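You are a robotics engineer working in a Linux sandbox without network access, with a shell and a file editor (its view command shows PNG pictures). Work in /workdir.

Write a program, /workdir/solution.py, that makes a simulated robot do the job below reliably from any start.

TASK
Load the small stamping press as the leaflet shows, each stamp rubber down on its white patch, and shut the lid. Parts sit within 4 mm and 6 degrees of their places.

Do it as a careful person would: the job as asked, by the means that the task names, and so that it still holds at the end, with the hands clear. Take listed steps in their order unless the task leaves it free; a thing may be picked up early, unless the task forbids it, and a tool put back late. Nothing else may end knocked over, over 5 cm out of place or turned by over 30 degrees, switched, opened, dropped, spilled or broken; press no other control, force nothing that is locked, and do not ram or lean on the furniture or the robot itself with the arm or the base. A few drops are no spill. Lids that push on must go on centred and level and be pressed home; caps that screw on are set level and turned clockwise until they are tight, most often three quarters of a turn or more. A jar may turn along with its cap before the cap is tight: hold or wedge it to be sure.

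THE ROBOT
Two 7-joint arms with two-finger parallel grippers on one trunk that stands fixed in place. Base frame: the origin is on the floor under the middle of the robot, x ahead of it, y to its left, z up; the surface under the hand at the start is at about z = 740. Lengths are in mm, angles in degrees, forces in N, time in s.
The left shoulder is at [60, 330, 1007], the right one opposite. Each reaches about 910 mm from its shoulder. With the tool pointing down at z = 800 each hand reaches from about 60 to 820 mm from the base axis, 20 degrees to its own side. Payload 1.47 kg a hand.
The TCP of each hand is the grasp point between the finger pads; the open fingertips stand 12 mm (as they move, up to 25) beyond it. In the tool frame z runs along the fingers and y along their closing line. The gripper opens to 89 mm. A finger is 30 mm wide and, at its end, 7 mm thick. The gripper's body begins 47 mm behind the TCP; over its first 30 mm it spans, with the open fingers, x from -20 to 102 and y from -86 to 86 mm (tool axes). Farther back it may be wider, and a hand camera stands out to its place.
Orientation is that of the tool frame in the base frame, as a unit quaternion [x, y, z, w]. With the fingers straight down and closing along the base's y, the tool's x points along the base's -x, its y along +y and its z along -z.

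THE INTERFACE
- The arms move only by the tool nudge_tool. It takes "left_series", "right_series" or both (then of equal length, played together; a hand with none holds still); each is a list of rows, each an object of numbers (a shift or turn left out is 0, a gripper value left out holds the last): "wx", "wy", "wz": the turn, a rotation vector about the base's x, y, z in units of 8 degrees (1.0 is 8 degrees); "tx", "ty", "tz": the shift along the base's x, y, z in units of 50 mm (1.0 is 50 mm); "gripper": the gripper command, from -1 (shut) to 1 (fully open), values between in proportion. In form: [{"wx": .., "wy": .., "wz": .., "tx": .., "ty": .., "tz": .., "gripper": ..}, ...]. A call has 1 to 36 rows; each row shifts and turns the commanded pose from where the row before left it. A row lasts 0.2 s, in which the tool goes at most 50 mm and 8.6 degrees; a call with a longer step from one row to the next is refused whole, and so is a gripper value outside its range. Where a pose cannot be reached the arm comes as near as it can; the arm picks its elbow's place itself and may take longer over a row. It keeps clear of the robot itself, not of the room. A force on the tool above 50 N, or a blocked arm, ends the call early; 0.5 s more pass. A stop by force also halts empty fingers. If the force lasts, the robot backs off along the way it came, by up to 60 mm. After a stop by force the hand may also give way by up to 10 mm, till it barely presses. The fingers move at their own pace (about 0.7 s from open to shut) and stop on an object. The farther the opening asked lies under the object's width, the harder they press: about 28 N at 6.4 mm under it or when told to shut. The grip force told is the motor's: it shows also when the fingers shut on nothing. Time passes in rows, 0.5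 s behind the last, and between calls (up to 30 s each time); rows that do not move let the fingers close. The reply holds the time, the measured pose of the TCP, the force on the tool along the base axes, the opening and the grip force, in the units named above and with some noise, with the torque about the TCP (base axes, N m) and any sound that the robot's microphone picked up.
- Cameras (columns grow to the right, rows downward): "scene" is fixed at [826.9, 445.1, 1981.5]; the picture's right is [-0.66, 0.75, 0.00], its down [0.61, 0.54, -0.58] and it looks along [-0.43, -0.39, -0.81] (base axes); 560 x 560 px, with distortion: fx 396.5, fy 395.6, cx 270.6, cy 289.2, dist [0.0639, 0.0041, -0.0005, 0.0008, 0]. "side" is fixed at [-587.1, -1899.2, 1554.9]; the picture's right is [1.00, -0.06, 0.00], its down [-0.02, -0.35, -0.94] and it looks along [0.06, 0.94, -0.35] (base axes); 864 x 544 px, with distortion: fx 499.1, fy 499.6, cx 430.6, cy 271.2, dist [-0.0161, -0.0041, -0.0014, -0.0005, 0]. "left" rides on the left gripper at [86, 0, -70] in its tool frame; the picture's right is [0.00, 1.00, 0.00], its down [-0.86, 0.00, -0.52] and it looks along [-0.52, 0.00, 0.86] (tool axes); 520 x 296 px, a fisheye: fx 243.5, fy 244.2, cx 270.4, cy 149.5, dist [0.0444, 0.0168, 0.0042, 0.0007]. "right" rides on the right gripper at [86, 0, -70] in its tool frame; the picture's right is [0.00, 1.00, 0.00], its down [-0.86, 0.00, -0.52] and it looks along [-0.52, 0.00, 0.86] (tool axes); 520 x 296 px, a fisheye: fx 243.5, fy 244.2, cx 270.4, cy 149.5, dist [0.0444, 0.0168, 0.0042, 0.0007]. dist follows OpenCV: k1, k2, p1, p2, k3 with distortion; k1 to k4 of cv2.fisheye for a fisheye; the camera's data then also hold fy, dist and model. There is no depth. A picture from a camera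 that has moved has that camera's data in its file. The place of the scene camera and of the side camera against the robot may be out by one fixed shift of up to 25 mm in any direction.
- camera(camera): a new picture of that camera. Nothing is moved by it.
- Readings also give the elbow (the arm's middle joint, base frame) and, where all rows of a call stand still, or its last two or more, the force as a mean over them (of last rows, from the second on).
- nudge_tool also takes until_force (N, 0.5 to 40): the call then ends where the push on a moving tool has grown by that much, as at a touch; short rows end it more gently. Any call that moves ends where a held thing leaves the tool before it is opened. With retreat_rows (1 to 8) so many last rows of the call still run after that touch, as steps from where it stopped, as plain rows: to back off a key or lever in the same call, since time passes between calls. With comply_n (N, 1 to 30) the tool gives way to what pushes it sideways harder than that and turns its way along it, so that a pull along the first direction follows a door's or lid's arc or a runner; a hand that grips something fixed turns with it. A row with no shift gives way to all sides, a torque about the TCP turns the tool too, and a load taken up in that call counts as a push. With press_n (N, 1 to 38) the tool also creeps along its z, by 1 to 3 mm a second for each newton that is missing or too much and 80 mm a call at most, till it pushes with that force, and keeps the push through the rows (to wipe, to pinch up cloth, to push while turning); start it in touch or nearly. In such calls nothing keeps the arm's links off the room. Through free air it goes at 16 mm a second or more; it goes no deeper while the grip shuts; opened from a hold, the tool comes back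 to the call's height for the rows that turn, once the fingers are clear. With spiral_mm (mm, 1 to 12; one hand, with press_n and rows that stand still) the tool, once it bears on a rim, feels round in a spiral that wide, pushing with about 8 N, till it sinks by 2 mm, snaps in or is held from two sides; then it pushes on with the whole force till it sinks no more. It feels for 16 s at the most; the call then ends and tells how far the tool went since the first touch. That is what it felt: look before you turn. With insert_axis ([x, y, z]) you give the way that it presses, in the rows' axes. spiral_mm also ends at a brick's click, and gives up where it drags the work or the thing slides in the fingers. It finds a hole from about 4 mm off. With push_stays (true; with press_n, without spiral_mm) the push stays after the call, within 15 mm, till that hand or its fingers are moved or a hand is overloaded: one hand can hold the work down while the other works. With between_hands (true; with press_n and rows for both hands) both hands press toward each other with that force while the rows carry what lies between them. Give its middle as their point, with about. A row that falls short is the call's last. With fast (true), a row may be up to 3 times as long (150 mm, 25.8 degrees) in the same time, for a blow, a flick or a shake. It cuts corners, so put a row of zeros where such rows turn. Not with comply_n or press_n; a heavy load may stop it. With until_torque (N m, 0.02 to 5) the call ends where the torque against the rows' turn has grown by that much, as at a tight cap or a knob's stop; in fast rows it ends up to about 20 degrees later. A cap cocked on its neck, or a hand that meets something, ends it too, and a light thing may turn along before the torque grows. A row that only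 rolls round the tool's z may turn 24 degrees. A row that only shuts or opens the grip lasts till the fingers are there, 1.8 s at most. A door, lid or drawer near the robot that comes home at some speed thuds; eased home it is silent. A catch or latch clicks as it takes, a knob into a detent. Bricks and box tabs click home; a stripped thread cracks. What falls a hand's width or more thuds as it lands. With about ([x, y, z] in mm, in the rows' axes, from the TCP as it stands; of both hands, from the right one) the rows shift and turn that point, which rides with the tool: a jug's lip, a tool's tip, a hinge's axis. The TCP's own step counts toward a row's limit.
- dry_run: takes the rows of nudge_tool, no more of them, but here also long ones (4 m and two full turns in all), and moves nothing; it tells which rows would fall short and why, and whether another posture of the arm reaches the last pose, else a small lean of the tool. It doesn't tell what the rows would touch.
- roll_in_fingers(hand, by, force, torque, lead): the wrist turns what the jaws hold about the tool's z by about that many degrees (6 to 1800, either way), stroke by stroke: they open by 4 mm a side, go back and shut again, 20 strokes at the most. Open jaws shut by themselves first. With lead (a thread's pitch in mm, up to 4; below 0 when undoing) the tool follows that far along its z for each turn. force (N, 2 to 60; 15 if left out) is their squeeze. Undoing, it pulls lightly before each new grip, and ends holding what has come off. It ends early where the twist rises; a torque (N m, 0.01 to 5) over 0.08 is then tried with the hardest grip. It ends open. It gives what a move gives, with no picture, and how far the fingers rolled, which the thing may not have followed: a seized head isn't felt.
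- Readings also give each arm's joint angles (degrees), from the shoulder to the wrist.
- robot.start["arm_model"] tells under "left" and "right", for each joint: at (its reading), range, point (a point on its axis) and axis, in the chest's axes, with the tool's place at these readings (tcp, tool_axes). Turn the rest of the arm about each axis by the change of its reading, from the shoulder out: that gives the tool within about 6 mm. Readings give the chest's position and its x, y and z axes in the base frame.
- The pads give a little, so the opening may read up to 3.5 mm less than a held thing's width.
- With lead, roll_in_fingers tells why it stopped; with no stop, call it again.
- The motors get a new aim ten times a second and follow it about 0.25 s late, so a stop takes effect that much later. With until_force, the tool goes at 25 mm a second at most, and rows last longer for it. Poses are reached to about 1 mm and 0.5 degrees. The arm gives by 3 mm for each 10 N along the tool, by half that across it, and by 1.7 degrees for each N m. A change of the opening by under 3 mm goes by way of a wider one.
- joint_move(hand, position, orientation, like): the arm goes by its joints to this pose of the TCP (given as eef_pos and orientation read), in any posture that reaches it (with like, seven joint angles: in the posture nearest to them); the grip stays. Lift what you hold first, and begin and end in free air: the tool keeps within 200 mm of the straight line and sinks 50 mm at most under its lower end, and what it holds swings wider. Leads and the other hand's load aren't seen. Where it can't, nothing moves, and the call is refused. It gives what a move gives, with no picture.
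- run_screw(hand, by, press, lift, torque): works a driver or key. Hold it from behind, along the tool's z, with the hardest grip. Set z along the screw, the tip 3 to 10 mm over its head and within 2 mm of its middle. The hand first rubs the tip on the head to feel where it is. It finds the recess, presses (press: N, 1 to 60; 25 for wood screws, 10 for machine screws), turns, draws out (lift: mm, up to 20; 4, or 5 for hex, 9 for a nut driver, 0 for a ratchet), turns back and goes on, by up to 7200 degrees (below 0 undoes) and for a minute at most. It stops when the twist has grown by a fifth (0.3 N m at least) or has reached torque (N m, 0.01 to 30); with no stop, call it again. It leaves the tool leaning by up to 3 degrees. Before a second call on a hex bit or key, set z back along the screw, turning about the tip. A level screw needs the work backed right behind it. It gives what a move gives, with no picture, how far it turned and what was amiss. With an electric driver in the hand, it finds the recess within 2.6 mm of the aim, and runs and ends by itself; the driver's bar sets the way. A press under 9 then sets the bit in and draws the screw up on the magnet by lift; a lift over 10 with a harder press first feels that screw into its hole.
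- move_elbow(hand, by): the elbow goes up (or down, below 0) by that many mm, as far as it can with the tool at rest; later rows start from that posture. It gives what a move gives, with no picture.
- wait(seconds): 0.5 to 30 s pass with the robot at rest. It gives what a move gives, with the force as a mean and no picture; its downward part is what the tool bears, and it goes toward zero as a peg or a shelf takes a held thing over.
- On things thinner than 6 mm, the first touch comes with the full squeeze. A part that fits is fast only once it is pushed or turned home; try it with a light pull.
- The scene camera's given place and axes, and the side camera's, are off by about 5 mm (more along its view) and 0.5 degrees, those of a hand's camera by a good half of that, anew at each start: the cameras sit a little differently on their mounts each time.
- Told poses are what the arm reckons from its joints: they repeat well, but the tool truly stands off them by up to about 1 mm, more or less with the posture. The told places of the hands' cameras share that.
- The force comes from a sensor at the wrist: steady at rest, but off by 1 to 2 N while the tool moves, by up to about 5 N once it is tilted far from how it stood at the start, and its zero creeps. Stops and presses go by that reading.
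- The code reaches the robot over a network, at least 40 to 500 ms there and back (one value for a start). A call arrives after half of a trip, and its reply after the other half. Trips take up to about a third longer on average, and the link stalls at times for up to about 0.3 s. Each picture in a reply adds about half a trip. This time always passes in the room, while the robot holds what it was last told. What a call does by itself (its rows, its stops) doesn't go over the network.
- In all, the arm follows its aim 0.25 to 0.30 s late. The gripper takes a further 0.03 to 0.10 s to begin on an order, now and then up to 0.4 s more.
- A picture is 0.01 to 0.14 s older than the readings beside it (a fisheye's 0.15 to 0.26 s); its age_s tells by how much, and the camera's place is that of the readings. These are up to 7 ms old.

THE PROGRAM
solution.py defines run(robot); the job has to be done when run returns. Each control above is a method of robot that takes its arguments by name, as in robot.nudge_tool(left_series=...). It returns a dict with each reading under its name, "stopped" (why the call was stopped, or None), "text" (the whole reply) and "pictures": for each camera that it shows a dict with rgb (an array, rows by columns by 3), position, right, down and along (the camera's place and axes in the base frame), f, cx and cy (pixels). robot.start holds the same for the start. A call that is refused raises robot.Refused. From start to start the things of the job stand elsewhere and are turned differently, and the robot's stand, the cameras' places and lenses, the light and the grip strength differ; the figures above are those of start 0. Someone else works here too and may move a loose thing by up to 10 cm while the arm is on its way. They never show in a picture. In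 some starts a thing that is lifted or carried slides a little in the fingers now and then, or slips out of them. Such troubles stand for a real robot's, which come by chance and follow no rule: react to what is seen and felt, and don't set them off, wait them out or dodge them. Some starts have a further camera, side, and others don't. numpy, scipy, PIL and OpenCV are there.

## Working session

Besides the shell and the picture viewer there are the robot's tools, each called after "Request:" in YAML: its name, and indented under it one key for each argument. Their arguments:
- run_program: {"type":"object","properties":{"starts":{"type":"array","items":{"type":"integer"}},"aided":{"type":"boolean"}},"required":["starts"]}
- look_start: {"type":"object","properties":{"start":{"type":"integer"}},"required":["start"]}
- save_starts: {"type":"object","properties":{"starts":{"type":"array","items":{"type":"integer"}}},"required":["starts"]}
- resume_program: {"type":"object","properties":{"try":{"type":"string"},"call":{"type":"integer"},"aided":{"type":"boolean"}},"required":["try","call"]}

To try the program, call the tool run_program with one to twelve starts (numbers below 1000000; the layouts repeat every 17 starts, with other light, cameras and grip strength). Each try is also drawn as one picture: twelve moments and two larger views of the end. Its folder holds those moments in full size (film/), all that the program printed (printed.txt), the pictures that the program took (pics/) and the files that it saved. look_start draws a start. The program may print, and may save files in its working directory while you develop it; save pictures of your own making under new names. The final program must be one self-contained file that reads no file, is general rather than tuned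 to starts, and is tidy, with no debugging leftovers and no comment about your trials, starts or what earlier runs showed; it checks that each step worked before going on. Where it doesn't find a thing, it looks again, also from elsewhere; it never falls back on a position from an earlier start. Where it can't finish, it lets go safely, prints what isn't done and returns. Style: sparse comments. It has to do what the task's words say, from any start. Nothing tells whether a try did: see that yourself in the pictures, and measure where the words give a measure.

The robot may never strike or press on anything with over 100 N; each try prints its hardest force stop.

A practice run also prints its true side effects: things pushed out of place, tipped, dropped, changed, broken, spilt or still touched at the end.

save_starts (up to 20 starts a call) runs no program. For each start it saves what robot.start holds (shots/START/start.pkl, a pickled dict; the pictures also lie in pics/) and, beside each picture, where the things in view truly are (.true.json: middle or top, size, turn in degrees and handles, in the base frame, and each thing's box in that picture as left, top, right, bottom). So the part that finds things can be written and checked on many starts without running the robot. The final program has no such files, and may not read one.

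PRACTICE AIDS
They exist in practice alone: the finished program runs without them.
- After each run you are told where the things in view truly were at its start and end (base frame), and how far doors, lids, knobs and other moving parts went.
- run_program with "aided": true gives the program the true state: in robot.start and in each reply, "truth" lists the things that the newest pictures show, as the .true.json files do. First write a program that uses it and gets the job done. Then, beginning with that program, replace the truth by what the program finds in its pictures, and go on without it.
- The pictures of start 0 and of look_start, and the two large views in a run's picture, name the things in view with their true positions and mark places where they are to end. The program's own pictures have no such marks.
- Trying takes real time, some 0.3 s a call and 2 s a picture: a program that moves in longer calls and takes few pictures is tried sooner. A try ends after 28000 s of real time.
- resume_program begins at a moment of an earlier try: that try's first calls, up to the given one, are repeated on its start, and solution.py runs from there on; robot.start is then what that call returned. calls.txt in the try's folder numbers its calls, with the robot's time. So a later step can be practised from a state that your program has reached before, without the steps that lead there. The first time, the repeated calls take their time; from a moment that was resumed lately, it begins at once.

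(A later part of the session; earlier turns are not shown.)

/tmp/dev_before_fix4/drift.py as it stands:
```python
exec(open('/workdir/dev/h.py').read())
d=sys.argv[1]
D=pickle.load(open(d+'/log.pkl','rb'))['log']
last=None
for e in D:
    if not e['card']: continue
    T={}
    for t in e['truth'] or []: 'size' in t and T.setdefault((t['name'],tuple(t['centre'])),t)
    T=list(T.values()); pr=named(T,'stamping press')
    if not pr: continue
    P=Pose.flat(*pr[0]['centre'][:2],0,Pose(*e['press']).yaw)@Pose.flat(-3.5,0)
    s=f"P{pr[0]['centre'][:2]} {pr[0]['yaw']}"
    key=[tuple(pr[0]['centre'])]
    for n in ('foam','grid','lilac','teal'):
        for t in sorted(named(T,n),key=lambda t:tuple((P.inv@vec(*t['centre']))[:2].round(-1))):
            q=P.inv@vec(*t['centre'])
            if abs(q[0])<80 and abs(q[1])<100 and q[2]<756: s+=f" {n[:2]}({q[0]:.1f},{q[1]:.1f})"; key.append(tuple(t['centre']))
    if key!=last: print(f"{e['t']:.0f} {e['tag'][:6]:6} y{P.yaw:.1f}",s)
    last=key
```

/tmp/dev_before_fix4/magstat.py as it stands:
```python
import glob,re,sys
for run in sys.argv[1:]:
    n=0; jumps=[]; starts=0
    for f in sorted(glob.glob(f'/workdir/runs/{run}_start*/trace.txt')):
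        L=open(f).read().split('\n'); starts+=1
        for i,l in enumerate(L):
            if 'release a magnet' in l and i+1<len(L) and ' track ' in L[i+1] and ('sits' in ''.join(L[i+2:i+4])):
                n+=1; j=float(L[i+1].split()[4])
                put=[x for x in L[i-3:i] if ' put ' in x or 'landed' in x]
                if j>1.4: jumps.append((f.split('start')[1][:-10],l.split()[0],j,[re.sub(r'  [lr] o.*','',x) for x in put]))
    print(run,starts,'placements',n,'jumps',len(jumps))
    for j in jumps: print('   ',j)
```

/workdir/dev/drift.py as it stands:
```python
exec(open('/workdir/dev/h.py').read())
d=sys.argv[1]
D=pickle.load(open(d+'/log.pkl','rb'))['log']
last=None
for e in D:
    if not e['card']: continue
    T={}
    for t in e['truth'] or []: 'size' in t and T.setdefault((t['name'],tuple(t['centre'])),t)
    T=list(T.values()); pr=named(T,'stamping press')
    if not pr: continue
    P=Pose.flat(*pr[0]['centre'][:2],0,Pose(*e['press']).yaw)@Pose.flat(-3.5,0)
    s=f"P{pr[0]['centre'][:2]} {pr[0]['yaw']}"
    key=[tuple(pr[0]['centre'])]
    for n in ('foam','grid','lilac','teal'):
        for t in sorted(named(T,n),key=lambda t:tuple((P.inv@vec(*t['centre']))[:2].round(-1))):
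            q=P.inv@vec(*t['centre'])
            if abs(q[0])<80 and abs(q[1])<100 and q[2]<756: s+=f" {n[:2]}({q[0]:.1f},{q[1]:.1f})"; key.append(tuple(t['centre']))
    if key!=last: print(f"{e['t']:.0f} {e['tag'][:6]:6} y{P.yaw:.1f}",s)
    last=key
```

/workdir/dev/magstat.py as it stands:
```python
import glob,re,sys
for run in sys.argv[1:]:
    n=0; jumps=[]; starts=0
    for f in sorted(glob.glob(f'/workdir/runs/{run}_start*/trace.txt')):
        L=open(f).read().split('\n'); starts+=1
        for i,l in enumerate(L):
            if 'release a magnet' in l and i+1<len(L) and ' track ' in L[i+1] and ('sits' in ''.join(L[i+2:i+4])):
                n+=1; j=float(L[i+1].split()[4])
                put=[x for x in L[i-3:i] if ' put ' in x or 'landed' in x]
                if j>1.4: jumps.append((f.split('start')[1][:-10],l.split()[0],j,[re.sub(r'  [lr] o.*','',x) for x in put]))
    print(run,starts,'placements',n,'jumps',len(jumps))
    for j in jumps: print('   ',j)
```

Request:
run_program:
  starts: [269,270,278,281,282,283,284,285,286,287,288,289]
  aided: true

```text
start 269: the program ran to its end; ended at 1285 s after 702 calls; force stops 0; side effects: none; picture: runs/078_start269/film.png
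truly, at the start (base frame, mm): small stamping press middle [517.0, -57.0, 749.0], turned 106.0 degrees; daisy rubber stamp middle [695.0, 362.0, 752.0], turned 90.0 degrees; butterfly rubber stamp middle [695.0, 298.0, 752.0], turned 90.0 degrees; star rubber stamp middle [696.0, 234.0, 752.0], turned 90.0 degrees; leaf rubber stamp middle [628.0, 370.0, 752.0], turned 90.0 degrees; heart rubber stamp middle [627.0, 322.0, 752.0], turned 90.0 degrees; greeting rubber stamp middle [628.0, 248.0, 752.0], turned 90.0 degrees; teal magnet middle [432.0, 222.0, 744.0], turned 162.0 degrees; teal magnet middle [757.0, 316.0, 744.0], turned -126.0 degrees; teal magnet middle [552.0, 287.0, 752.0], turned -168.0 degrees; teal magnet middle [489.0, 284.0, 752.0], turned 50.0 degrees; lilac card panel middle [579.0, -277.0, 803.0], turned -90.0 degrees; magnetic grid sheet middle [578.0, -317.0, 820.0], turned -90.0 degrees; thick foam pad middle [578.0, -357.0, 820.0], turned 90.0 degrees; stamp board middle [610.0, 300.0, 744.0], turned -90.0 degrees; small press lid middle [464.0, 125.0, 760.0], turned to 178.0 degrees (shut 0.0, open 178.0)
truly, at the end (base frame, mm): small stamping press middle [517.0, -57.0, 749.0], turned 106.0 degrees; daisy rubber stamp middle [505.0, -106.0, 754.0], turned -73.0 degrees; butterfly rubber stamp middle [479.0, -60.0, 754.0], turned -88.0 degrees; star rubber stamp middle [526.0, -45.0, 754.0], turned -73.0 degrees; leaf rubber stamp middle [566.0, -101.0, 754.0], turned -53.0 degrees; heart rubber stamp middle [556.0, -68.0, 754.0], turned -74.0 degrees; greeting rubber stamp middle [596.0, -54.0, 754.0], turned -73.0 degrees; teal magnet middle [566.0, 1.0, 753.0], turned -164.0 degrees; teal magnet middle [464.0, -123.0, 753.0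], turned -74.0 degrees; teal magnet middle [479.0, -24.0, 753.0], turned -163.0 degrees; teal magnet middle [449.0, -71.0, 753.0], turned 106.0 degrees; lilac card panel middle [540.0, -72.0, 750.0], turned 106.0 degrees; magnetic grid sheet middle [518.0, -60.0, 749.0], turned 106.0 degrees; thick foam pad middle [517.0, -60.0, 746.0], turned 106.0 degrees; small press lid middle [518.0, -61.0, 761.0], turned to -0.2 degrees (shut 0.0, open 178.0); sheet holder middle [578.0, -317.0, 756.0], turned -90.0 degrees
truly, parts that move: small press lid turns from 0 (shut) to 178 (open) degrees: 178 at the start, -0.2 to 178 on the way, -0.2 at the end
The press is loaded and shut.
fo1.0 gr0.4 li0.7 te1.2 te2.0 te0.9 te0.7 st1.1 bu0.4 da0.9 gr0.5 le1.2 he1.0 lid[-0.2] 388miss

start 270: the program ran to its end; ended at 1600 s after 815 calls; force stops 0; side effects: none; picture: runs/078_start270/film.png
truly, at the start (base frame, mm): small stamping press middle [562.0, -157.0, 749.0], turned 82.0 degrees; daisy rubber stamp middle [695.0, 262.0, 752.0], turned 90.0 degrees; butterfly rubber stamp middle [695.0, 198.0, 752.0], turned 90.0 degrees; star rubber stamp middle [696.0, 134.0, 752.0], turned 90.0 degrees; leaf rubber stamp middle [628.0, 270.0, 752.0], turned 90.0 degrees; heart rubber stamp middle [627.0, 222.0, 752.0], turned 90.0 degrees; greeting rubber stamp middle [628.0, 148.0, 752.0], turned 90.0 degrees; teal magnet middle [801.0, 213.0, 744.0], turned -4.0 degrees; teal magnet middle [538.0, 250.0, 752.0], turned -36.0 degrees; teal magnet middle [698.0, 320.0, 749.0], turned -60.0 degrees; teal magnet middle [467.0, 241.0, 746.0], turned -100.0 degrees; lilac card panel middle [596.0, -393.0, 803.0], turned -81.0 degrees; magnetic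 grid sheet middle [602.0, -433.0, 820.0], turned -81.0 degrees; thick foam pad middle [608.0, -472.0, 820.0], turned 99.0 degrees; sheet holder middle [602.0, -433.0, 756.0], turned -81.0 degrees; small press lid middle [589.0, 31.0, 760.0], turned to 178.0 degrees (shut 0.0, open 178.0)
truly, at the end (base frame, mm): small stamping press middle [562.0, -156.0, 749.0], turned 82.0 degrees; daisy rubber stamp middle [532.0, -196.0, 754.0], turned -99.0 degrees; butterfly rubber stamp middle [528.0, -144.0, 754.0], turned -114.0 degrees; star rubber stamp middle [576.0, -150.0, 754.0], turned -99.0 degrees; leaf rubber stamp middle [588.0, -217.0, 754.0], turned -78.0 degrees; heart rubber stamp middle [593.0, -184.0, 754.0], turned -98.0 degrees; greeting rubber stamp middle [635.0, -186.0, 754.0], turned -97.0 degrees; teal magnet middle [541.0, -111.0, 753.0], turned -9.0 degrees; teal magnet middle [495.0, -140.0, 753.0], turned -98.0 degrees; teal magnet middle [487.0, -193.0, 753.0], turned -99.0 degrees; teal magnet middle [631.0, -124.0, 753.0], turned 172.0 degrees; lilac card panel middle [577.0, -180.0, 750.0], turned 82.0 degrees; magnetic grid sheet middle [561.0, -160.0, 749.0], turned 82.0 degrees; thick foam pad middle [562.0, -159.0, 746.0], turned 82.0 degrees; small press lid middle [561.0, -161.0, 761.0], turned to -0.2 degrees (shut 0.0, open 178.0); sheet holder middle [602.0, -433.0, 756.0], turned -81.0 degrees
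truly, parts that move: small press lid turns from 0 (shut) to 178 (open) degrees: 178 at the start, -0.2 to 178 on the way, -0.2 at the end
The press is loaded and shut.
fo0.7 gr0.7 li0.5 te0.7 te1.9 te0.7 te0.7 st1.8 bu2.2 da1.1 gr0.8 le1.1 he0.9 lid[-0.2]

start 278: the program ran to its end; ended at 1569 s after 1114 calls; force stops 0; side effects: none; picture: runs/078_start278/film.png
truly, at the start (base frame, mm): small stamping press middle [550.0, -2.0, 749.0], turned 92.0 degrees; daisy rubber stamp middle [745.0, 412.0, 752.0], turned 90.0 degrees; butterfly rubber stamp middle [745.0, 348.0, 752.0], turned 90.0 degrees; star rubber stamp middle [746.0, 284.0, 752.0], turned 90.0 degrees; leaf rubber stamp middle [678.0, 420.0, 752.0], turned 90.0 degrees; heart rubber stamp middle [677.0, 372.0, 752.0], turned 90.0 degrees; greeting rubber stamp middle [678.0, 298.0, 752.0], turned 90.0 degrees; teal magnet middle [619.0, 321.0, 752.0], turned -139.0 degrees; teal magnet middle [681.0, 517.0, 744.0], turned -50.0 degrees; teal magnet middle [581.0, 487.0, 744.0], turned 111.0 degrees; teal magnet middle [699.0, 100.0, 744.0], turned 105.0 degrees; lilac card panel middle [611.0, -245.0, 803.0], turned -67.0 degrees; magnetic grid sheet middle [627.0, -282.0, 820.0], turned -67.0 degrees; thick foam pad middle [642.0, -319.0, 820.0], turned 113.0 degrees; small press lid middle [544.0, 188.0, 760.0], turned to 178.0 degrees (shut 0.0, open 178.0); sheet holder middle [627.0, -282.0, 756.0], turned -67.0 degrees
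truly, at the end (base frame, mm): small stamping press middle [556.0, 6.0, 749.0], turned 91.0 degrees; daisy rubber stamp middle [745.0, 412.0, 752.0], turned 90.0 degrees; butterfly rubber stamp middle [745.0, 348.0, 752.0], turned 90.0 degrees; star rubber stamp middle [746.0, 284.0, 752.0], turned 90.0 degrees; leaf rubber stamp middle [678.0, 420.0, 752.0], turned 90.0 degrees; heart rubber stamp middle [677.0, 372.0, 752.0], turned 90.0 degrees; greeting rubber stamp middle [678.0, 298.0, 752.0], turned 90.0 degrees; teal magnet middle [529.0, 50.0, 753.0], turned -179.0 degrees; teal magnet middle [621.0, 53.0, 753.0], turned 1.0 degrees; teal magnet middle [487.0, 11.0, 753.0], turned 92.0 degrees; teal magnet middle [487.0, -45.0, 753.0], turned 92.0 degrees; lilac card panel middle [575.0, -14.0, 750.0], turned 91.0 degrees; magnetic grid sheet middle [557.0, 3.0, 749.0], turned 91.0 degrees; thick foam pad middle [557.0, 3.0, 746.0], turned 91.0 degrees; sheet holder middle [626.0, -282.0, 756.0], turned -67.0 degrees; small press lid middle [553.0, 195.0, 760.0], turned to 178.0 degrees (shut 0.0, open 178.0)
truly, parts that move: small press lid turns from 0 (shut) to 178 (open) degrees: 178 at the start, 178 to 178 on the way, 178 at the end
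Not done: magnets, stamps, shutting the lid (the parts do not stay in their places).
fo1.0 gr1.0 li1.2 te2.3 te1.0 te3.3 te5.1 st321.4/y179 bu404.3/y-166 da497.5/y179 gr312.9/y179 le477.9/y159 he397.1/y179 lid[178.0]

start 281: the program ran to its end; ended at 1762 s after 982 calls; force stops 0; side effects: none; picture: runs/078_start281/film.png
truly, at the start (base frame, mm): small stamping press middle [555.0, 65.0, 749.0], turned -73.0 degrees; daisy rubber stamp middle [745.0, 412.0, 752.0], turned 90.0 degrees; butterfly rubber stamp middle [745.0, 348.0, 752.0], turned 90.0 degrees; star rubber stamp middle [747.0, 284.0, 752.0], turned 90.0 degrees; leaf rubber stamp middle [678.0, 420.0, 752.0], turned 90.0 degrees; heart rubber stamp middle [678.0, 372.0, 752.0], turned 90.0 degrees; greeting rubber stamp middle [678.0, 298.0, 752.0], turned 90.0 degrees; teal magnet middle [444.0, 241.0, 744.0], turned -154.0 degrees; teal magnet middle [684.0, 503.0, 744.0], turned 54.0 degrees; teal magnet middle [831.0, 427.0, 744.0], turned 143.0 degrees; teal magnet middle [530.0, 455.0, 750.0], turned 128.0 degrees; lilac card panel middle [638.0, -250.0, 803.0], turned -89.0 degrees; magnetic grid sheet middle [639.0, -290.0, 820.0], turned 91.0 degrees; thick foam pad middle [640.0, -330.0, 820.0], turned 92.0 degrees; small press lid middle [611.0, -116.0, 760.0], turned to 178.0 degrees (shut 0.0, open 178.0)
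truly, at the end (base frame, mm): small stamping press middle [540.0, 65.0, 749.0], turned -71.0 degrees; daisy rubber stamp middle [548.0, 115.0, 754.0], turned 108.0 degrees; butterfly rubber stamp middle [578.0, 71.0, 754.0], turned 93.0 degrees; star rubber stamp middle [534.0, 52.0, 754.0], turned 107.0 degrees; leaf rubber stamp middle [491.0, 108.0, 754.0], turned 127.0 degrees; heart rubber stamp middle [502.0, 74.0, 754.0], turned 110.0 degrees; greeting rubber stamp middle [462.0, 56.0, 754.0], turned 108.0 degrees; teal magnet middle [581.0, 35.0, 753.0], turned -161.0 degrees; teal magnet middle [611.0, 81.0, 753.0], turned 109.0 degrees; teal magnet middle [593.0, 133.0, 753.0], turned 109.0 degrees; teal magnet middle [495.0, 2.0, 753.0], turned -161.0 degrees; lilac card panel middle [516.0, 79.0, 750.0], turned -71.0 degrees; magnetic grid sheet middle [539.0, 68.0, 749.0], turned -71.0 degrees; thick foam pad middle [539.0, 68.0, 746.0], turned -70.0 degrees; small press lid middle [603.0, -114.0, 760.0], turned to 178.0 degrees (shut 0.0, open 178.0); sheet holder middle [639.0, -290.0, 756.0], turned -88.0 degrees
truly, parts that move: small press lid turns from 0 (shut) to 178 (open) degrees: 178 at the start, 178 to 178 on the way, 178 at the end
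Not done: stamps, shutting the lid (the parts do not stay in their places).
fo0.3 gr0.3 li0.3 te3.7 te3.4 te1.8 te3.0 st2.9/y-2 bu1.1 da1.3 gr2.0 le2.0/y-2 he2.0 lid[178.0] 510lost 514miss

start 282: the program ran to its end; ended at 1445 s after 933 calls; force stops 0; side effects: none; picture: runs/078_start282/film.png
truly, at the start (base frame, mm): small stamping press middle [406.0, 0.0, 749.0], turned 79.0 degrees; daisy rubber stamp middle [695.0, 412.0, 752.0], turned 90.0 degrees; butterfly rubber stamp middle [695.0, 348.0, 752.0], turned 90.0 degrees; star rubber stamp middle [696.0, 284.0, 752.0], turned 90.0 degrees; leaf rubber stamp middle [628.0, 420.0, 752.0], turned 90.0 degrees; heart rubber stamp middle [627.0, 372.0, 752.0], turned 90.0 degrees; greeting rubber stamp middle [628.0, 298.0, 752.0], turned 90.0 degrees; teal magnet middle [446.0, 206.0, 744.0], turned -30.0 degrees; teal magnet middle [755.0, 360.0, 744.0], turned -135.0 degrees; teal magnet middle [460.0, 282.0, 744.0], turned -84.0 degrees; teal magnet middle [384.0, 310.0, 744.0], turned 97.0 degrees; lilac card panel middle [579.0, -231.0, 803.0], turned -114.0 degrees; magnetic grid sheet middle [562.0, -268.0, 820.0], turned -114.0 degrees; thick foam pad middle [546.0, -304.0, 820.0], turned 66.0 degrees; stamp board middle [610.0, 350.0, 744.0], turned -90.0 degrees; small press lid middle [441.0, 187.0, 760.0], turned to 178.0 degrees (shut 0.0, open 178.0)
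truly, at the end (base frame, mm): small stamping press middle [410.0, 1.0, 749.0], turned 81.0 degrees; daisy rubber stamp middle [379.0, -37.0, 754.0], turned -99.0 degrees; butterfly rubber stamp middle [375.0, 16.0, 754.0], turned -114.0 degrees; star rubber stamp middle [425.0, 8.0, 754.0], turned -99.0 degrees; leaf rubber stamp middle [435.0, -60.0, 754.0], turned -78.0 degrees; heart rubber stamp middle [441.0, -27.0, 754.0], turned -99.0 degrees; greeting rubber stamp middle [482.0, -30.0, 754.0], turned -99.0 degrees; teal magnet middle [481.0, 33.0, 753.0], turned -9.0 degrees; teal magnet middle [334.0, -35.0, 753.0], turned -99.0 degrees; teal magnet middle [392.0, 48.0, 753.0], turned -9.0 degrees; teal magnet middle [343.0, 20.0, 753.0], turned 81.0 degrees; lilac card panel middle [425.0, -22.0, 750.0], turned 80.0 degrees; magnetic grid sheet middle [410.0, -3.0, 749.0], turned 80.0 degrees; thick foam pad middle [411.0, -2.0, 746.0], turned 81.0 degrees; small press lid middle [410.0, -4.0, 761.0], turned to -0.2 degrees (shut 0.0, open 178.0); sheet holder middle [562.0, -268.0, 756.0], turned -114.0 degrees
truly, parts that move: small press lid turns from 0 (shut) to 178 (open) degrees: 178 at the start, -0.2 to 178 on the way, -0.2 at the end
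The press is loaded and shut.
fo1.6 gr0.8 li1.1 te0.7 te1.1 te3.0 te2.5 st1.2 bu1.6 da1.1 gr0.6 le0.4 he0.9 lid[-0.2] 404miss

start 283: the program ran to its end; ended at 1093 s after 678 calls; force stops 0; side effects: none; picture: runs/078_start283/film.png
truly, at the start (base frame, mm): small stamping press middle [587.0, -175.0, 749.0], turned 165.0 degrees; daisy rubber stamp middle [695.0, 312.0, 752.0], turned 90.0 degrees; butterfly rubber stamp middle [695.0, 248.0, 752.0], turned 90.0 degrees; star rubber stamp middle [696.0, 184.0, 752.0], turned 90.0 degrees; leaf rubber stamp middle [628.0, 320.0, 752.0], turned 90.0 degrees; heart rubber stamp middle [627.0, 272.0, 752.0], turned 90.0 degrees; greeting rubber stamp middle [628.0, 198.0, 752.0], turned 90.0 degrees; teal magnet middle [493.0, 320.0, 752.0], turned 131.0 degrees; teal magnet middle [452.0, 63.0, 744.0], turned 148.0 degrees; teal magnet middle [643.0, 127.0, 748.0], turned 57.0 degrees; teal magnet middle [766.0, 303.0, 744.0], turned -90.0 degrees; lilac card panel middle [616.0, -370.0, 803.0], turned -98.0 degrees; magnetic grid sheet middle [610.0, -410.0, 820.0], turned -98.0 degrees; thick foam pad middle [605.0, -449.0, 820.0], turned 82.0 degrees; small press lid middle [404.0, -126.0, 760.0], turned to 178.0 degrees (shut 0.0, open 178.0); teal napkin middle [616.0, 512.0, 762.0], its own corners [[526.0, 576.0, 783.0], [540.0, 447.0, 744.0], [699.0, 454.0, 744.0], [674.0, 573.0, 744.0]], 29% lying open
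truly, at the end (base frame, mm): small stamping press middle [587.0, -175.0, 749.0], turned 165.0 degrees; daisy rubber stamp middle [622.0, -211.0, 754.0], turned -14.0 degrees; butterfly rubber stamp middle [569.0, -209.0, 754.0], turned -29.0 degrees; star rubber stamp middle [580.0, -160.0, 754.0], turned -14.0 degrees; leaf rubber stamp middle [651.0, -158.0, 754.0], turned 6.0 degrees; heart rubber stamp middle [617.0, -149.0, 754.0], turned -15.0 degrees; greeting rubber stamp middle [626.0, -108.0, 754.0], turned -15.0 degrees; teal magnet middle [540.0, -190.0, 753.0], turned 75.0 degrees; teal magnet middle [563.0, -104.0, 753.0], turned 75.0 degrees; teal magnet middle [561.0, -241.0, 753.0], turned -15.0 degrees; teal magnet middle [613.0, -255.0, 753.0], turned -15.0 degrees; lilac card panel middle [612.0, -164.0, 750.0], turned 165.0 degrees; magnetic grid sheet middle [590.0, -176.0, 749.0], turned 165.0 degrees; thick foam pad middle [590.0, -176.0, 746.0], turned 165.0 degrees; small press lid middle [591.0, -176.0, 761.0], turned to -0.2 degrees (shut 0.0, open 178.0); sheet holder middle [609.0, -409.0, 756.0], turned -98.0 degrees
truly, parts that move: small press lid turns from 0 (shut) to 178 (open) degrees: 178 at the start, -0.2 to 178 on the way, -0.2 at the end
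The press is loaded and shut.
fo0.4 gr0.4 li1.0 te2.5 te1.6 te0.5 te0.6 st0.9 bu0.9 da1.5 gr2.0 le1.4 he1.5 lid[-0.2] 200slid 549lost 552miss 775lost 778miss

start 284: the program ran to its end; ended at 1873 s after 1502 calls; force stops 0; side effects: none; picture: runs/078_start284/film.png
truly, at the start (base frame, mm): small stamping press middle [604.0, -25.0, 749.0], turned 148.0 degrees; daisy rubber stamp middle [745.0, 362.0, 752.0], turned 90.0 degrees; butterfly rubber stamp middle [745.0, 298.0, 752.0], turned 90.0 degrees; star rubber stamp middle [746.0, 234.0, 752.0], turned 90.0 degrees; leaf rubber stamp middle [678.0, 370.0, 752.0], turned 90.0 degrees; heart rubber stamp middle [677.0, 322.0, 752.0], turned 90.0 degrees; greeting rubber stamp middle [678.0, 248.0, 752.0], turned 90.0 degrees; teal magnet middle [685.0, 167.0, 744.0], turned -113.0 degrees; teal magnet middle [825.0, 398.0, 744.0], turned 10.0 degrees; teal magnet middle [524.0, 368.0, 749.0], turned -140.0 degrees; teal magnet middle [395.0, 282.0, 744.0], turned -170.0 degrees; lilac card panel middle [666.0, -291.0, 803.0], turned -81.0 degrees; magnetic grid sheet middle [672.0, -330.0, 820.0], turned -81.0 degrees; thick foam pad middle [679.0, -370.0, 820.0], turned 99.0 degrees; small press lid middle [443.0, 76.0, 760.0], turned to 178.0 degrees (shut 0.0, open 178.0); sheet holder middle [672.0, -330.0, 756.0], turned -81.0 degrees
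truly, at the end (base frame, mm): small stamping press middle [592.0, -22.0, 749.0], turned 147.0 degrees; daisy rubber stamp middle [745.0, 362.0, 752.0], turned 90.0 degrees; butterfly rubber stamp middle [745.0, 298.0, 752.0], turned 90.0 degrees; star rubber stamp middle [746.0, 234.0, 752.0], turned 90.0 degrees; leaf rubber stamp middle [678.0, 370.0, 752.0], turned 90.0 degrees; heart rubber stamp middle [677.0, 322.0, 752.0], turned 90.0 degrees; greeting rubber stamp middle [678.0, 248.0, 752.0], turned 90.0 degrees; teal magnet middle [544.0, -80.0, 753.0], turned -33.0 degrees; teal magnet middle [590.0, -109.0, 753.0], turned -33.0 degrees; teal magnet middle [590.0, 51.0, 753.0], turned -123.0 degrees; teal magnet middle [538.0, -21.0, 753.0], turned -123.0 degrees; lilac card panel middle [617.0, -22.0, 750.0], turned 147.0 degrees; magnetic grid sheet middle [595.0, -23.0, 749.0], turned 147.0 degrees; thick foam pad middle [595.0, -24.0, 746.0], turned 147.0 degrees; small press lid middle [434.0, 82.0, 760.0], turned to 178.0 degrees (shut 0.0, open 178.0); press leaflet middle [908.0, -41.0, 873.0], turned -88.0 degrees
truly, parts that move: small press lid turns from 0 (shut) to 178 (open) degrees: 178 at the start, 178 to 178 on the way, 178 at the end
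Not done: magnets, stamps, shutting the lid (the parts do not stay in their places).
fo0.1 gr0.9 li4.3 te5.1 te5.9 te4.6 te3.1 st285.8/y123 bu390.8/y138 da447.5/y123 gr218.6/y123 le277.2/y-75/t0 he331.0/y123 lid[178.0]

start 285: the program ran to its end; ended at 1223 s after 739 calls; force stops 0; side effects: none; picture: runs/078_start285/film.png
truly, at the start (base frame, mm): small stamping press middle [589.0, -37.0, 749.0], turned 122.0 degrees; daisy rubber stamp middle [695.0, 362.0, 752.0], turned 90.0 degrees; butterfly rubber stamp middle [695.0, 298.0, 752.0], turned 90.0 degrees; star rubber stamp middle [697.0, 234.0, 752.0], turned 90.0 degrees; leaf rubber stamp middle [628.0, 370.0, 752.0], turned 90.0 degrees; heart rubber stamp middle [628.0, 322.0, 752.0], turned 90.0 degrees; greeting rubber stamp middle [628.0, 248.0, 752.0], turned 90.0 degrees; teal magnet middle [706.0, 423.0, 746.0], turned -171.0 degrees; teal magnet middle [385.0, 241.0, 744.0], turned -19.0 degrees; teal magnet middle [475.0, 304.0, 744.0], turned -86.0 degrees; teal magnet middle [606.0, 445.0, 744.0], turned 50.0 degrees; lilac card panel middle [646.0, -294.0, 803.0], turned -102.0 degrees; magnetic grid sheet middle [637.0, -333.0, 820.0], turned -102.0 degrees; thick foam pad middle [628.0, -372.0, 820.0], turned 78.0 degrees; small press lid middle [488.0, 124.0, 760.0], turned to 178.0 degrees (shut 0.0, open 178.0)
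truly, at the end (base frame, mm): small stamping press middle [589.0, -37.0, 749.0], turned 122.0 degrees; daisy rubber stamp middle [592.0, -86.0, 754.0], turned -58.0 degrees; butterfly rubber stamp middle [553.0, -50.0, 754.0], turned -72.0 degrees; star rubber stamp middle [594.0, -22.0, 754.0], turned -57.0 degrees; leaf rubber stamp middle [648.0, -66.0, 754.0], turned -37.0 degrees; heart rubber stamp middle [630.0, -38.0, 754.0], turned -57.0 degrees; greeting rubber stamp middle [663.0, -13.0, 754.0], turned -57.0 degrees; teal magnet middle [619.0, 32.0, 753.0], turned -147.0 degrees; teal magnet middle [525.0, -68.0, 753.0], turned -57.0 degrees; teal magnet middle [543.0, -16.0, 753.0], turned -148.0 degrees; teal magnet middle [555.0, -115.0, 753.0], turned 123.0 degrees; lilac card panel middle [615.0, -45.0, 750.0], turned 122.0 degrees; magnetic grid sheet middle [590.0, -40.0, 749.0], turned 122.0 degrees; thick foam pad middle [590.0, -39.0, 746.0], turned 122.0 degrees; small press lid middle [591.0, -41.0, 761.0], turned to -0.2 degrees (shut 0.0, open 178.0); press leaflet middle [852.0, 1.0, 873.0], turned -89.0 degrees
truly, parts that move: small press lid turns from 0 (shut) to 178 (open) degrees: 178 at the start, -0.2 to 178 on the way, -0.2 at the end
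The press is loaded and shut.
fo1.3 gr0.9 li0.9 te1.7 te1.9 te1.1 te0.8 st0.6 bu0.6 da0.7 gr1.1 le0.6 he0.7 lid[-0.2] 550miss 572miss 752lost 755miss

start 286: the program ran to its end; ended at 1954 s after 1116 calls; force stops 0; side effects: none; picture: runs/078_start286/film.png
truly, at the start (base frame, mm): small stamping press middle [517.0, -57.0, 749.0], turned 106.0 degrees; daisy rubber stamp middle [695.0, 362.0, 752.0], turned 90.0 degrees; butterfly rubber stamp middle [695.0, 298.0, 752.0], turned 90.0 degrees; star rubber stamp middle [696.0, 234.0, 752.0], turned 90.0 degrees; leaf rubber stamp middle [628.0, 370.0, 752.0], turned 90.0 degrees; heart rubber stamp middle [627.0, 322.0, 752.0], turned 90.0 degrees; greeting rubber stamp middle [628.0, 248.0, 752.0], turned 90.0 degrees; teal magnet middle [432.0, 222.0, 744.0], turned 162.0 degrees; teal magnet middle [757.0, 316.0, 744.0], turned -126.0 degrees; teal magnet middle [552.0, 287.0, 752.0], turned -168.0 degrees; teal magnet middle [489.0, 284.0, 752.0], turned 50.0 degrees; lilac card panel middle [579.0, -277.0, 803.0], turned -90.0 degrees; magnetic grid sheet middle [578.0, -317.0, 820.0], turned -90.0 degrees; thick foam pad middle [578.0, -357.0, 820.0], turned 90.0 degrees; small press lid middle [464.0, 125.0, 760.0], turned to 178.0 degrees (shut 0.0, open 178.0); stamp board middle [610.0, 300.0, 744.0], turned -90.0 degrees
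truly, at the end (base frame, mm): small stamping press middle [510.0, -54.0, 749.0], turned 107.0 degrees; daisy rubber stamp middle [695.0, 362.0, 752.0], turned 90.0 degrees; butterfly rubber stamp middle [695.0, 298.0, 752.0], turned 90.0 degrees; star rubber stamp middle [696.0, 234.0, 752.0], turned 90.0 degrees; greeting rubber stamp middle [628.0, 248.0, 752.0], turned 90.0 degrees; teal magnet middle [559.0, 5.0, 753.0], turned -162.0 degrees; teal magnet middle [472.0, -19.0, 753.0], turned -163.0 degrees; teal magnet middle [439.0, -68.0, 753.0], turned 107.0 degrees; teal magnet middle [455.0, -122.0, 753.0], turned 107.0 degrees; lilac card panel middle [534.0, -69.0, 750.0], turned 107.0 degrees; magnetic grid sheet middle [511.0, -58.0, 749.0], turned 107.0 degrees; thick foam pad middle [511.0, -58.0, 746.0], turned 107.0 degrees; small press lid middle [455.0, 127.0, 760.0], turned to 178.0 degrees (shut 0.0, open 178.0); sheet holder middle [579.0, -318.0, 756.0], turned -91.0 degrees; cut-out holder middle [520.0, -5.0, 529.0], turned -90.0 degrees
truly, parts that move: small press lid turns from 0 (shut) to 178 (open) degrees: 178 at the start, 45.5 to 178 on the way, 178 at the end
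Not done: magnets, stamps, shutting the lid (the parts do not stay in their places).
fo0.7 gr0.7 li0.4 te4.0 te3.0 te3.6 te1.5 st326.8/y162 bu419.8/y177 da504.0/y162 gr300.0/y162 le? he394.7/y162 lid[178.0] 611miss 804miss

start 287: the program ran to its end; ended at 1514 s after 855 calls; force stops 0; side effects: none; picture: runs/078_start287/film.png
truly, at the start (base frame, mm): small stamping press middle [562.0, -157.0, 749.0], turned 82.0 degrees; daisy rubber stamp middle [695.0, 262.0, 752.0], turned 90.0 degrees; butterfly rubber stamp middle [695.0, 198.0, 752.0], turned 90.0 degrees; star rubber stamp middle [696.0, 134.0, 752.0], turned 90.0 degrees; leaf rubber stamp middle [628.0, 270.0, 752.0], turned 90.0 degrees; heart rubber stamp middle [627.0, 222.0, 752.0], turned 90.0 degrees; greeting rubber stamp middle [628.0, 148.0, 752.0], turned 90.0 degrees; teal magnet middle [801.0, 213.0, 744.0], turned -4.0 degrees; teal magnet middle [538.0, 250.0, 752.0], turned -36.0 degrees; teal magnet middle [698.0, 320.0, 749.0], turned -60.0 degrees; teal magnet middle [467.0, 241.0, 746.0], turned -100.0 degrees; lilac card panel middle [596.0, -393.0, 803.0], turned -81.0 degrees; magnetic grid sheet middle [602.0, -433.0, 820.0], turned -81.0 degrees; thick foam pad middle [608.0, -472.0, 820.0], turned 99.0 degrees; stamp board middle [610.0, 200.0, 744.0], turned -90.0 degrees; small press lid middle [589.0, 31.0, 760.0], turned to 178.0 degrees (shut 0.0, open 178.0)
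truly, at the end (base frame, mm): small stamping press middle [562.0, -156.0, 749.0], turned 82.0 degrees; daisy rubber stamp middle [533.0, -195.0, 754.0], turned -97.0 degrees; butterfly rubber stamp middle [527.0, -143.0, 754.0], turned -113.0 degrees; star rubber stamp middle [576.0, -148.0, 754.0], turned -98.0 degrees; leaf rubber stamp middle [589.0, -217.0, 754.0], turned -77.0 degrees; heart rubber stamp middle [593.0, -182.0, 754.0], turned -98.0 degrees; greeting rubber stamp middle [635.0, -185.0, 754.0], turned -97.0 degrees; teal magnet middle [493.0, -140.0, 753.0], turned 82.0 degrees; teal magnet middle [487.0, -194.0, 753.0], turned -98.0 degrees; teal magnet middle [542.0, -110.0, 753.0], turned -7.0 degrees; teal magnet middle [629.0, -122.0, 753.0], turned 173.0 degrees; lilac card panel middle [577.0, -179.0, 750.0], turned 82.0 degrees; magnetic grid sheet middle [562.0, -160.0, 749.0], turned 82.0 degrees; thick foam pad middle [561.0, -160.0, 746.0], turned 82.0 degrees; small press lid middle [561.0, -161.0, 761.0], turned to -0.2 degrees (shut 0.0, open 178.0); press leaflet middle [860.0, -81.0, 873.0], turned -93.0 degrees
truly, parts that move: small press lid turns from 0 (shut) to 178 (open) degrees: 178 at the start, -0.2 to 178 on the way, -0.2 at the end
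The press is loaded and shut.
fo0.8 gr0.7 li0.7 te0.4 te1.7 te1.8 te1.5 st0.3 bu1.0 da1.2 gr0.4 le1.0 he0.8 lid[-0.2] 298slid 437lost 441miss 516lost 519miss

start 288: the program ran to its end; ended at 1147 s after 714 calls; force stops 0; side effects: none; picture: runs/078_start288/film.png
truly, at the start (base frame, mm): small stamping press middle [448.0, -65.0, 749.0], turned 74.0 degrees; daisy rubber stamp middle [695.0, 312.0, 752.0], turned 90.0 degrees; butterfly rubber stamp middle [695.0, 248.0, 752.0], turned 90.0 degrees; star rubber stamp middle [697.0, 184.0, 752.0], turned 90.0 degrees; leaf rubber stamp middle [628.0, 320.0, 752.0], turned 90.0 degrees; heart rubber stamp middle [628.0, 272.0, 752.0], turned 90.0 degrees; greeting rubber stamp middle [628.0, 198.0, 752.0], turned 90.0 degrees; teal magnet middle [594.0, 246.0, 752.0], turned -94.0 degrees; teal magnet middle [645.0, -36.0, 744.0], turned -112.0 degrees; teal magnet middle [540.0, 395.0, 744.0], turned -12.0 degrees; teal magnet middle [637.0, 136.0, 749.0], turned -156.0 degrees; lilac card panel middle [620.0, -346.0, 803.0], turned -95.0 degrees; magnetic grid sheet middle [616.0, -386.0, 820.0], turned -95.0 degrees; thick foam pad middle [613.0, -426.0, 820.0], turned 85.0 degrees; small press lid middle [499.0, 117.0, 760.0], turned to 178.0 degrees (shut 0.0, open 178.0); stamp board middle [610.0, 250.0, 744.0], turned -90.0 degrees
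truly, at the end (base frame, mm): small stamping press middle [448.0, -65.0, 749.0], turned 75.0 degrees; daisy rubber stamp middle [412.0, -100.0, 754.0], turned -105.0 degrees; butterfly rubber stamp middle [415.0, -47.0, 754.0], turned -120.0 degrees; star rubber stamp middle [463.0, -59.0, 754.0], turned -105.0 degrees; leaf rubber stamp middle [465.0, -128.0, 754.0], turned -84.0 degrees; heart rubber stamp middle [475.0, -96.0, 754.0], turned -105.0 degrees; greeting rubber stamp middle [516.0, -105.0, 754.0], turned -105.0 degrees; teal magnet middle [368.0, -94.0, 753.0], turned -105.0 degrees; teal magnet middle [433.0, -17.0, 753.0], turned 165.0 degrees; teal magnet middle [382.0, -40.0, 753.0], turned 75.0 degrees; teal magnet middle [520.0, -40.0, 753.0], turned 165.0 degrees; lilac card panel middle [459.0, -90.0, 750.0], turned 75.0 degrees; magnetic grid sheet middle [446.0, -68.0, 749.0], turned 75.0 degrees; thick foam pad middle [447.0, -68.0, 746.0], turned 75.0 degrees; small press lid middle [447.0, -69.0, 761.0], turned to -0.2 degrees (shut 0.0, open 178.0); stamp board middle [610.0, 250.0, 744.0], turned -90.0 degrees
truly, parts that move: small press lid turns from 0 (shut) to 178 (open) degrees: 178 at the start, -0.2 to 178 on the way, -0.2 at the end
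The press is loaded and shut.
fo0.4 gr1.2 li0.9 te1.5 te1.4 te1.0 te1.4 st0.4 bu1.2 da1.3 gr1.7 le1.2 he0.6 lid[-0.2]

start 289: the program ran to its end; ended at 1071 s after 673 calls; force stops 0; side effects: none; picture: runs/078_start289/film.png
truly, at the start (base frame, mm): small stamping press middle [484.0, 15.0, 749.0], turned 122.0 degrees; daisy rubber stamp middle [695.0, 362.0, 752.0], turned 90.0 degrees; butterfly rubber stamp middle [695.0, 298.0, 752.0], turned 90.0 degrees; star rubber stamp middle [697.0, 234.0, 752.0], turned 90.0 degrees; leaf rubber stamp middle [628.0, 370.0, 752.0], turned 90.0 degrees; heart rubber stamp middle [628.0, 322.0, 752.0], turned 90.0 degrees; greeting rubber stamp middle [628.0, 248.0, 752.0], turned 90.0 degrees; teal magnet middle [599.0, 461.0, 744.0], turned -16.0 degrees; teal magnet middle [710.0, 146.0, 744.0], turned -157.0 degrees; teal magnet middle [531.0, 409.0, 751.0], turned 55.0 degrees; teal magnet middle [775.0, 287.0, 744.0], turned -21.0 degrees; lilac card panel middle [618.0, -277.0, 803.0], turned -98.0 degrees; magnetic grid sheet middle [613.0, -316.0, 820.0], turned -98.0 degrees; thick foam pad middle [608.0, -356.0, 820.0], turned 82.0 degrees; small press lid middle [384.0, 176.0, 760.0], turned to 178.0 degrees (shut 0.0, open 178.0); stamp board middle [610.0, 300.0, 744.0], turned -90.0 degrees
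truly, at the end (base frame, mm): small stamping press middle [484.0, 15.0, 749.0], turned 122.0 degrees; daisy rubber stamp middle [487.0, -35.0, 754.0], turned -58.0 degrees; butterfly rubber stamp middle [448.0, 2.0, 754.0], turned -74.0 degrees; star rubber stamp middle [489.0, 29.0, 754.0], turned -58.0 degrees; leaf rubber stamp middle [543.0, -15.0, 754.0], turned -38.0 degrees; heart rubber stamp middle [524.0, 15.0, 754.0], turned -58.0 degrees; greeting rubber stamp middle [558.0, 39.0, 754.0], turned -58.0 degrees; teal magnet middle [515.0, 85.0, 753.0], turned 32.0 degrees; teal magnet middle [419.0, -15.0, 753.0], turned -58.0 degrees; teal magnet middle [438.0, 38.0, 753.0], turned -148.0 degrees; teal magnet middle [450.0, -62.0, 753.0], turned -58.0 degrees; lilac card panel middle [510.0, 6.0, 750.0], turned 122.0 degrees; magnetic grid sheet middle [485.0, 12.0, 749.0], turned 122.0 degrees; thick foam pad middle [487.0, 12.0, 746.0], turned 122.0 degrees; small press lid middle [487.0, 11.0, 761.0], turned to -0.2 degrees (shut 0.0, open 178.0); stamp board middle [610.0, 300.0, 744.0], turned -90.0 degrees
truly, parts that move: small press lid turns from 0 (shut) to 178 (open) degrees: 178 at the start, -0.2 to 178 on the way, -0.2 at the end
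The press is loaded and shut.
fo1.2 gr0.8 li0.6 te0.5 te2.4 te2.2 te1.8 st1.3 bu0.3 da1.1 gr1.2 le0.7 he1.5 lid[-0.2] 536miss 710miss
```

```bash
cd /workdir; python3 dev/magstat.py 078 | cut -c1-200 | head -50; python3 dev/drift.py runs/078_start284 | grep -E "fill|look_o" | head -24
```

```text
078 12 placements 135 jumps 29
    ('278', '468', 1.8, ['464 landed [ 0.3 -0.5  0.4]', '468 put [ 0.7 -0.8  0.7] [-0.4 -0.5  3.6]'])
    ('278', '641', 2.8, ['641 put [-2.7  1.2  1.4] [ 0.9  0.6 -0.3]'])
    ('278', '781', 2.0, ['781 put [-2.9  0.5  1.4] [ 0.2 -0.4  0.6]'])
    ('278', '818', 7.1, ['818 put [-5.7 -2.   1. ] [ 0.1  0.2 -0.4]'])
    ('278', '940', 1.6, ['940 put [-2.6  0.7  1.3] [ 0.6 -0.5  0.5]'])
    ('278', '977', 2.3, ['977 put [-1.6 -0.5  1.4] [ 1.1 -0.3  0.7]'])
    ('278', '1164', 3.0, ['1164 put [-1.4  1.5  1. ] [ 0.3 -0.2  0.3]'])
    ('278', '1436', 2.0, ['1436 put [-1.  -1.   1.9] [ 0.2  0.  -0.3]'])
    ('281', '1434', 1.9, ['1434 put [1.7 0.7 0.2] [ 0.4 -0.5  0.6]'])
    ('282', '945', 2.5, ['945 put [-2.8 -1.   0.9] [0.5 0.9 0.8]'])
    ('284', '491', 5.7, ['491 put [-0.8 -1.6  0.6] [-0.7 -1.   4.1]'])
    ('284', '703', 1.9, ['699 landed [-0.9 -0.2  0.5]', '703 put [-0.1 -0.  -0.9] [-1.6  0.6  4.7]'])
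    ('284', '992', 2.0, ['992 put [-4.5  0.9  0.6] [-1.6 -0.8  3.5]'])
    ('284', '1178', 1.9, ['1178 put [ 0.4 -0.9  0.5] [0.2 0.3 2.3]'])
    ('284', '1215', 3.5, ['1215 put [ 1.6 -1.7  0.1] [-1.1 -0.8  1.6]'])
    ('284', '1320', 8.6, ['1320 put [-0.4 -0.8  0.8] [ 0.1 -0.7  2.9]'])
    ('284', '1393', 1.7, ['1393 put [-1.1 -4.4  1. ] [-0.7  0.1  2.2]'])
    ('284', '1496', 1.9, ['1496 put [-1.5 -4.5  0.9] [-1.  -0.3  2.2]'])
    ('284', '1529', 2.5, ['1529 put [-0.8 -5.1  0.3] [-0.7  0.2  2.6]'])
    ('284', '1639', 2.5, ['1639 put [0.6 4.1 0.5] [-0.1  0.8  3.3]'])
    ('284', '1669', 1.6, ['1669 put [1.3 3.9 0.3] [-1.   0.5  1.7]'])
    ('284', '1768', 3.8, ['1768 put [0.9 1.9 0.3] [-1.3  2.6  4.5]'])
    ('286', '1329', 7.4, ['1329 put [-1.1  1.5  0.4] [-8.5  1.9  8.1]'])
    ('286', '1370', 1.5, ['1370 put [0.2 0.6 0.2] [-0.3  1.4  2.6]'])
    ('286', '1440', 4.0, ['1440 put [ 0.3 -1.4 -0.2] [-0.9 -0.7  3.6]'])
    ('286', '1520', 2.1, ['1520 put [-1.  -1.1 -0.6] [-0.9 -0.6  2.7]'])
    ('286', '1723', 3.8, ['1723 put [-2.2 -0.6 -0. ] [-1.6  0.6  1.7]'])
    ('286', '1763', 1.6, ['1763 put [-5.4 -4.3  0.6] [-0.3  0.4  0.9]'])
    ('286', '1882', 6.5, ['1882 put [-1.1  3.9 -0.6] [-0.3  2.7  3.1]'])
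461 fill   y147.9 P[604.0, -25.0] 148.0 fo(0.4,-0.7) gr(-0.1,0.1) li(-17.2,-17.8) te(-43.4,70.9)
496 fill   y147.8 P[603.0, -24.0] 148.0 fo(-0.1,0.1) gr(0.4,-0.8) li(-13.3,-16.5) te(-44.0,71.7)
530 fill   y147.3 P[603.0, -24.0] 148.0 fo(-0.1,0.1) gr(-0.1,0.1) li(-13.1,-16.6) te(-40.6,70.4)
577 fill   y147.1 P[603.0, -24.0] 148.0 fo(-0.1,0.1) gr(0.7,0.6) li(-13.1,-16.7) te(-40.7,70.2) te(15.9,71.1)
628 fill   y147.1 P[603.0, -24.0] 148.0 fo(-0.1,0.1) gr(1.3,-0.2) li(-13.9,-17.2) te(-40.7,70.3) te(15.9,71.1) te(48.6,27.9)
708 fill   y147.7 P[603.0, -24.0] 148.0 fo(-0.1,0.1) gr(-0.9,-0.4) li(-15.5,-16.7) te(-41.4,71.0) te(15.2,71.3) te(48.4,-61.6) te(47.4,27.8)
769 fill   y147.7 P[603.0, -23.0] 148.0 fo(-0.9,-0.4) gr(0.4,-0.8) li(-15.5,-16.7) te(-42.8,71.3) te(15.7,70.4) te(49.7,-61.9) te(48.8,27.5)
804 fill   y147.7 P[603.0, -23.0] 148.0 fo(-0.9,-0.4) gr(0.7,0.6) li(-16.0,-15.9) te(-44.1,71.6) te(16.1,71.8) te(50.0,-60.5) te(48.3,28.3)
833 fill   y147.8 P[603.0, -23.0] 148.0 fo(-1.0,-0.4) gr(-0.1,0.1) li(-16.0,-15.9) te(-43.5,70.8) te(12.5,71.9) te(50.0,-60.5) te(48.3,28.3)
865 fill   y147.7 P[603.0, -23.0] 148.0 fo(-1.0,-0.4) gr(-0.6,0.9) li(-16.0,-15.9) te(-44.1,71.7) te(12.0,72.8) te(49.1,-61.1) te(48.3,28.3)
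901 fill   y147.8 P[603.0, -23.0] 148.0 fo(-1.0,-0.4) gr(-0.6,0.9) li(-16.6,-15.0) te(-44.0,71.7) te(11.2,72.2) te(48.5,-60.3) te(48.4,28.2)
933 fill   y147.8 P[603.0, -24.0] 148.0 fo(-0.1,0.1) gr(-1.0,-0.4) li(-16.4,-17.3) te(-44.4,70.3) te(10.8,70.8) te(48.3,-61.6) te(48.3,28.3)
965 fill   y147.9 P[603.0, -24.0] 148.0 fo(0.7,0.6) gr(-0.1,0.1) li(-17.8,-16.9) te(-43.3,71.0) te(11.9,71.3) te(48.6,-62.6) te(46.2,27.9)
997 fill   y147.4 P[602.0, -26.0] 148.0 fo(-0.9,-0.5) gr(-0.6,0.9) li(-16.8,-16.5) te(-44.5,71.4) te(10.2,73.1) te(48.0,-64.1) te(47.1,30.2)
1029 fill   y147.5 P[602.0, -26.0] 148.0 fo(-0.9,-0.5) gr(-0.6,0.9) li(-18.2,-16.2) te(-44.5,71.4) te(10.8,72.3) te(45.2,-63.5) te(47.1,30.2)
1060 fill   y147.5 P[602.0, -27.0] 148.0 fo(-0.9,-0.5) gr(-0.1,0.1) li(-17.7,-17.0) te(-44.7,70.1) te(10.5,70.9) te(45.7,-64.4) te(47.7,29.3)
1094 fill   y147.6 P[602.0, -27.0] 148.0 fo(-0.9,-0.5) gr(-0.9,-0.5) li(-17.7,-17.0) te(-44.2,71.6) te(10.8,74.5) te(44.7,-65.0) te(46.9,28.7)
1126 fill   y147.6 P[602.0, -28.0] 148.0 fo(0.4,-0.8) gr(-0.1,0.1) li(-17.2,-17.8) te(-43.4,72.1) te(10.8,74.5) te(45.3,-65.9) te(47.7,29.2)
1183 fill   y147.6 P[601.0, -27.0] 147.0 fo(-0.1,0.1) gr(-0.9,-0.5) li(-17.1,-17.9) te(-45.5,69.6) te(10.7,74.5) te(47.6,-65.6) te(47.4,27.9)
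1220 fill   y147.3 P[598.0, -26.0] 147.0 fo(-0.9,-0.5) gr(-0.1,0.1) li(-16.2,-17.4) te(-48.5,70.0) te(11.7,74.2) te(47.5,-66.8) te(48.6,27.8)
1252 fill   y147.0 P[597.0, -26.0] 146.0 fo(-0.1,0.0) gr(0.4,-0.8) li(-17.5,-17.2) te(-49.4,70.6) te(11.9,73.4) te(47.9,-66.6) te(48.5,28.0)
1286 fill   y146.6 P[597.0, -26.0] 146.0 fo(-0.1,0.0) gr(1.3,-0.3) li(-16.5,-16.8) te(-49.1,70.7) te(12.2,74.0) te(48.4,-66.2) te(48.3,28.4)
1324 fill   y146.3 P[597.0, -18.0] 147.0 fo(-0.9,-0.6) gr(0.4,-0.8) li(-15.9,-17.7) te(-47.2,78.0) te(11.0,73.5) te(49.5,-65.5) te(48.2,28.5)
1371 fill   y146.9 P[597.0, -18.0] 147.0 fo(-0.9,-0.5) gr(-0.1,0.0) li(-17.5,-17.3) te(-42.9,71.2) te(11.2,74.3) te(48.3,-65.1) te(47.9,28.9)
```

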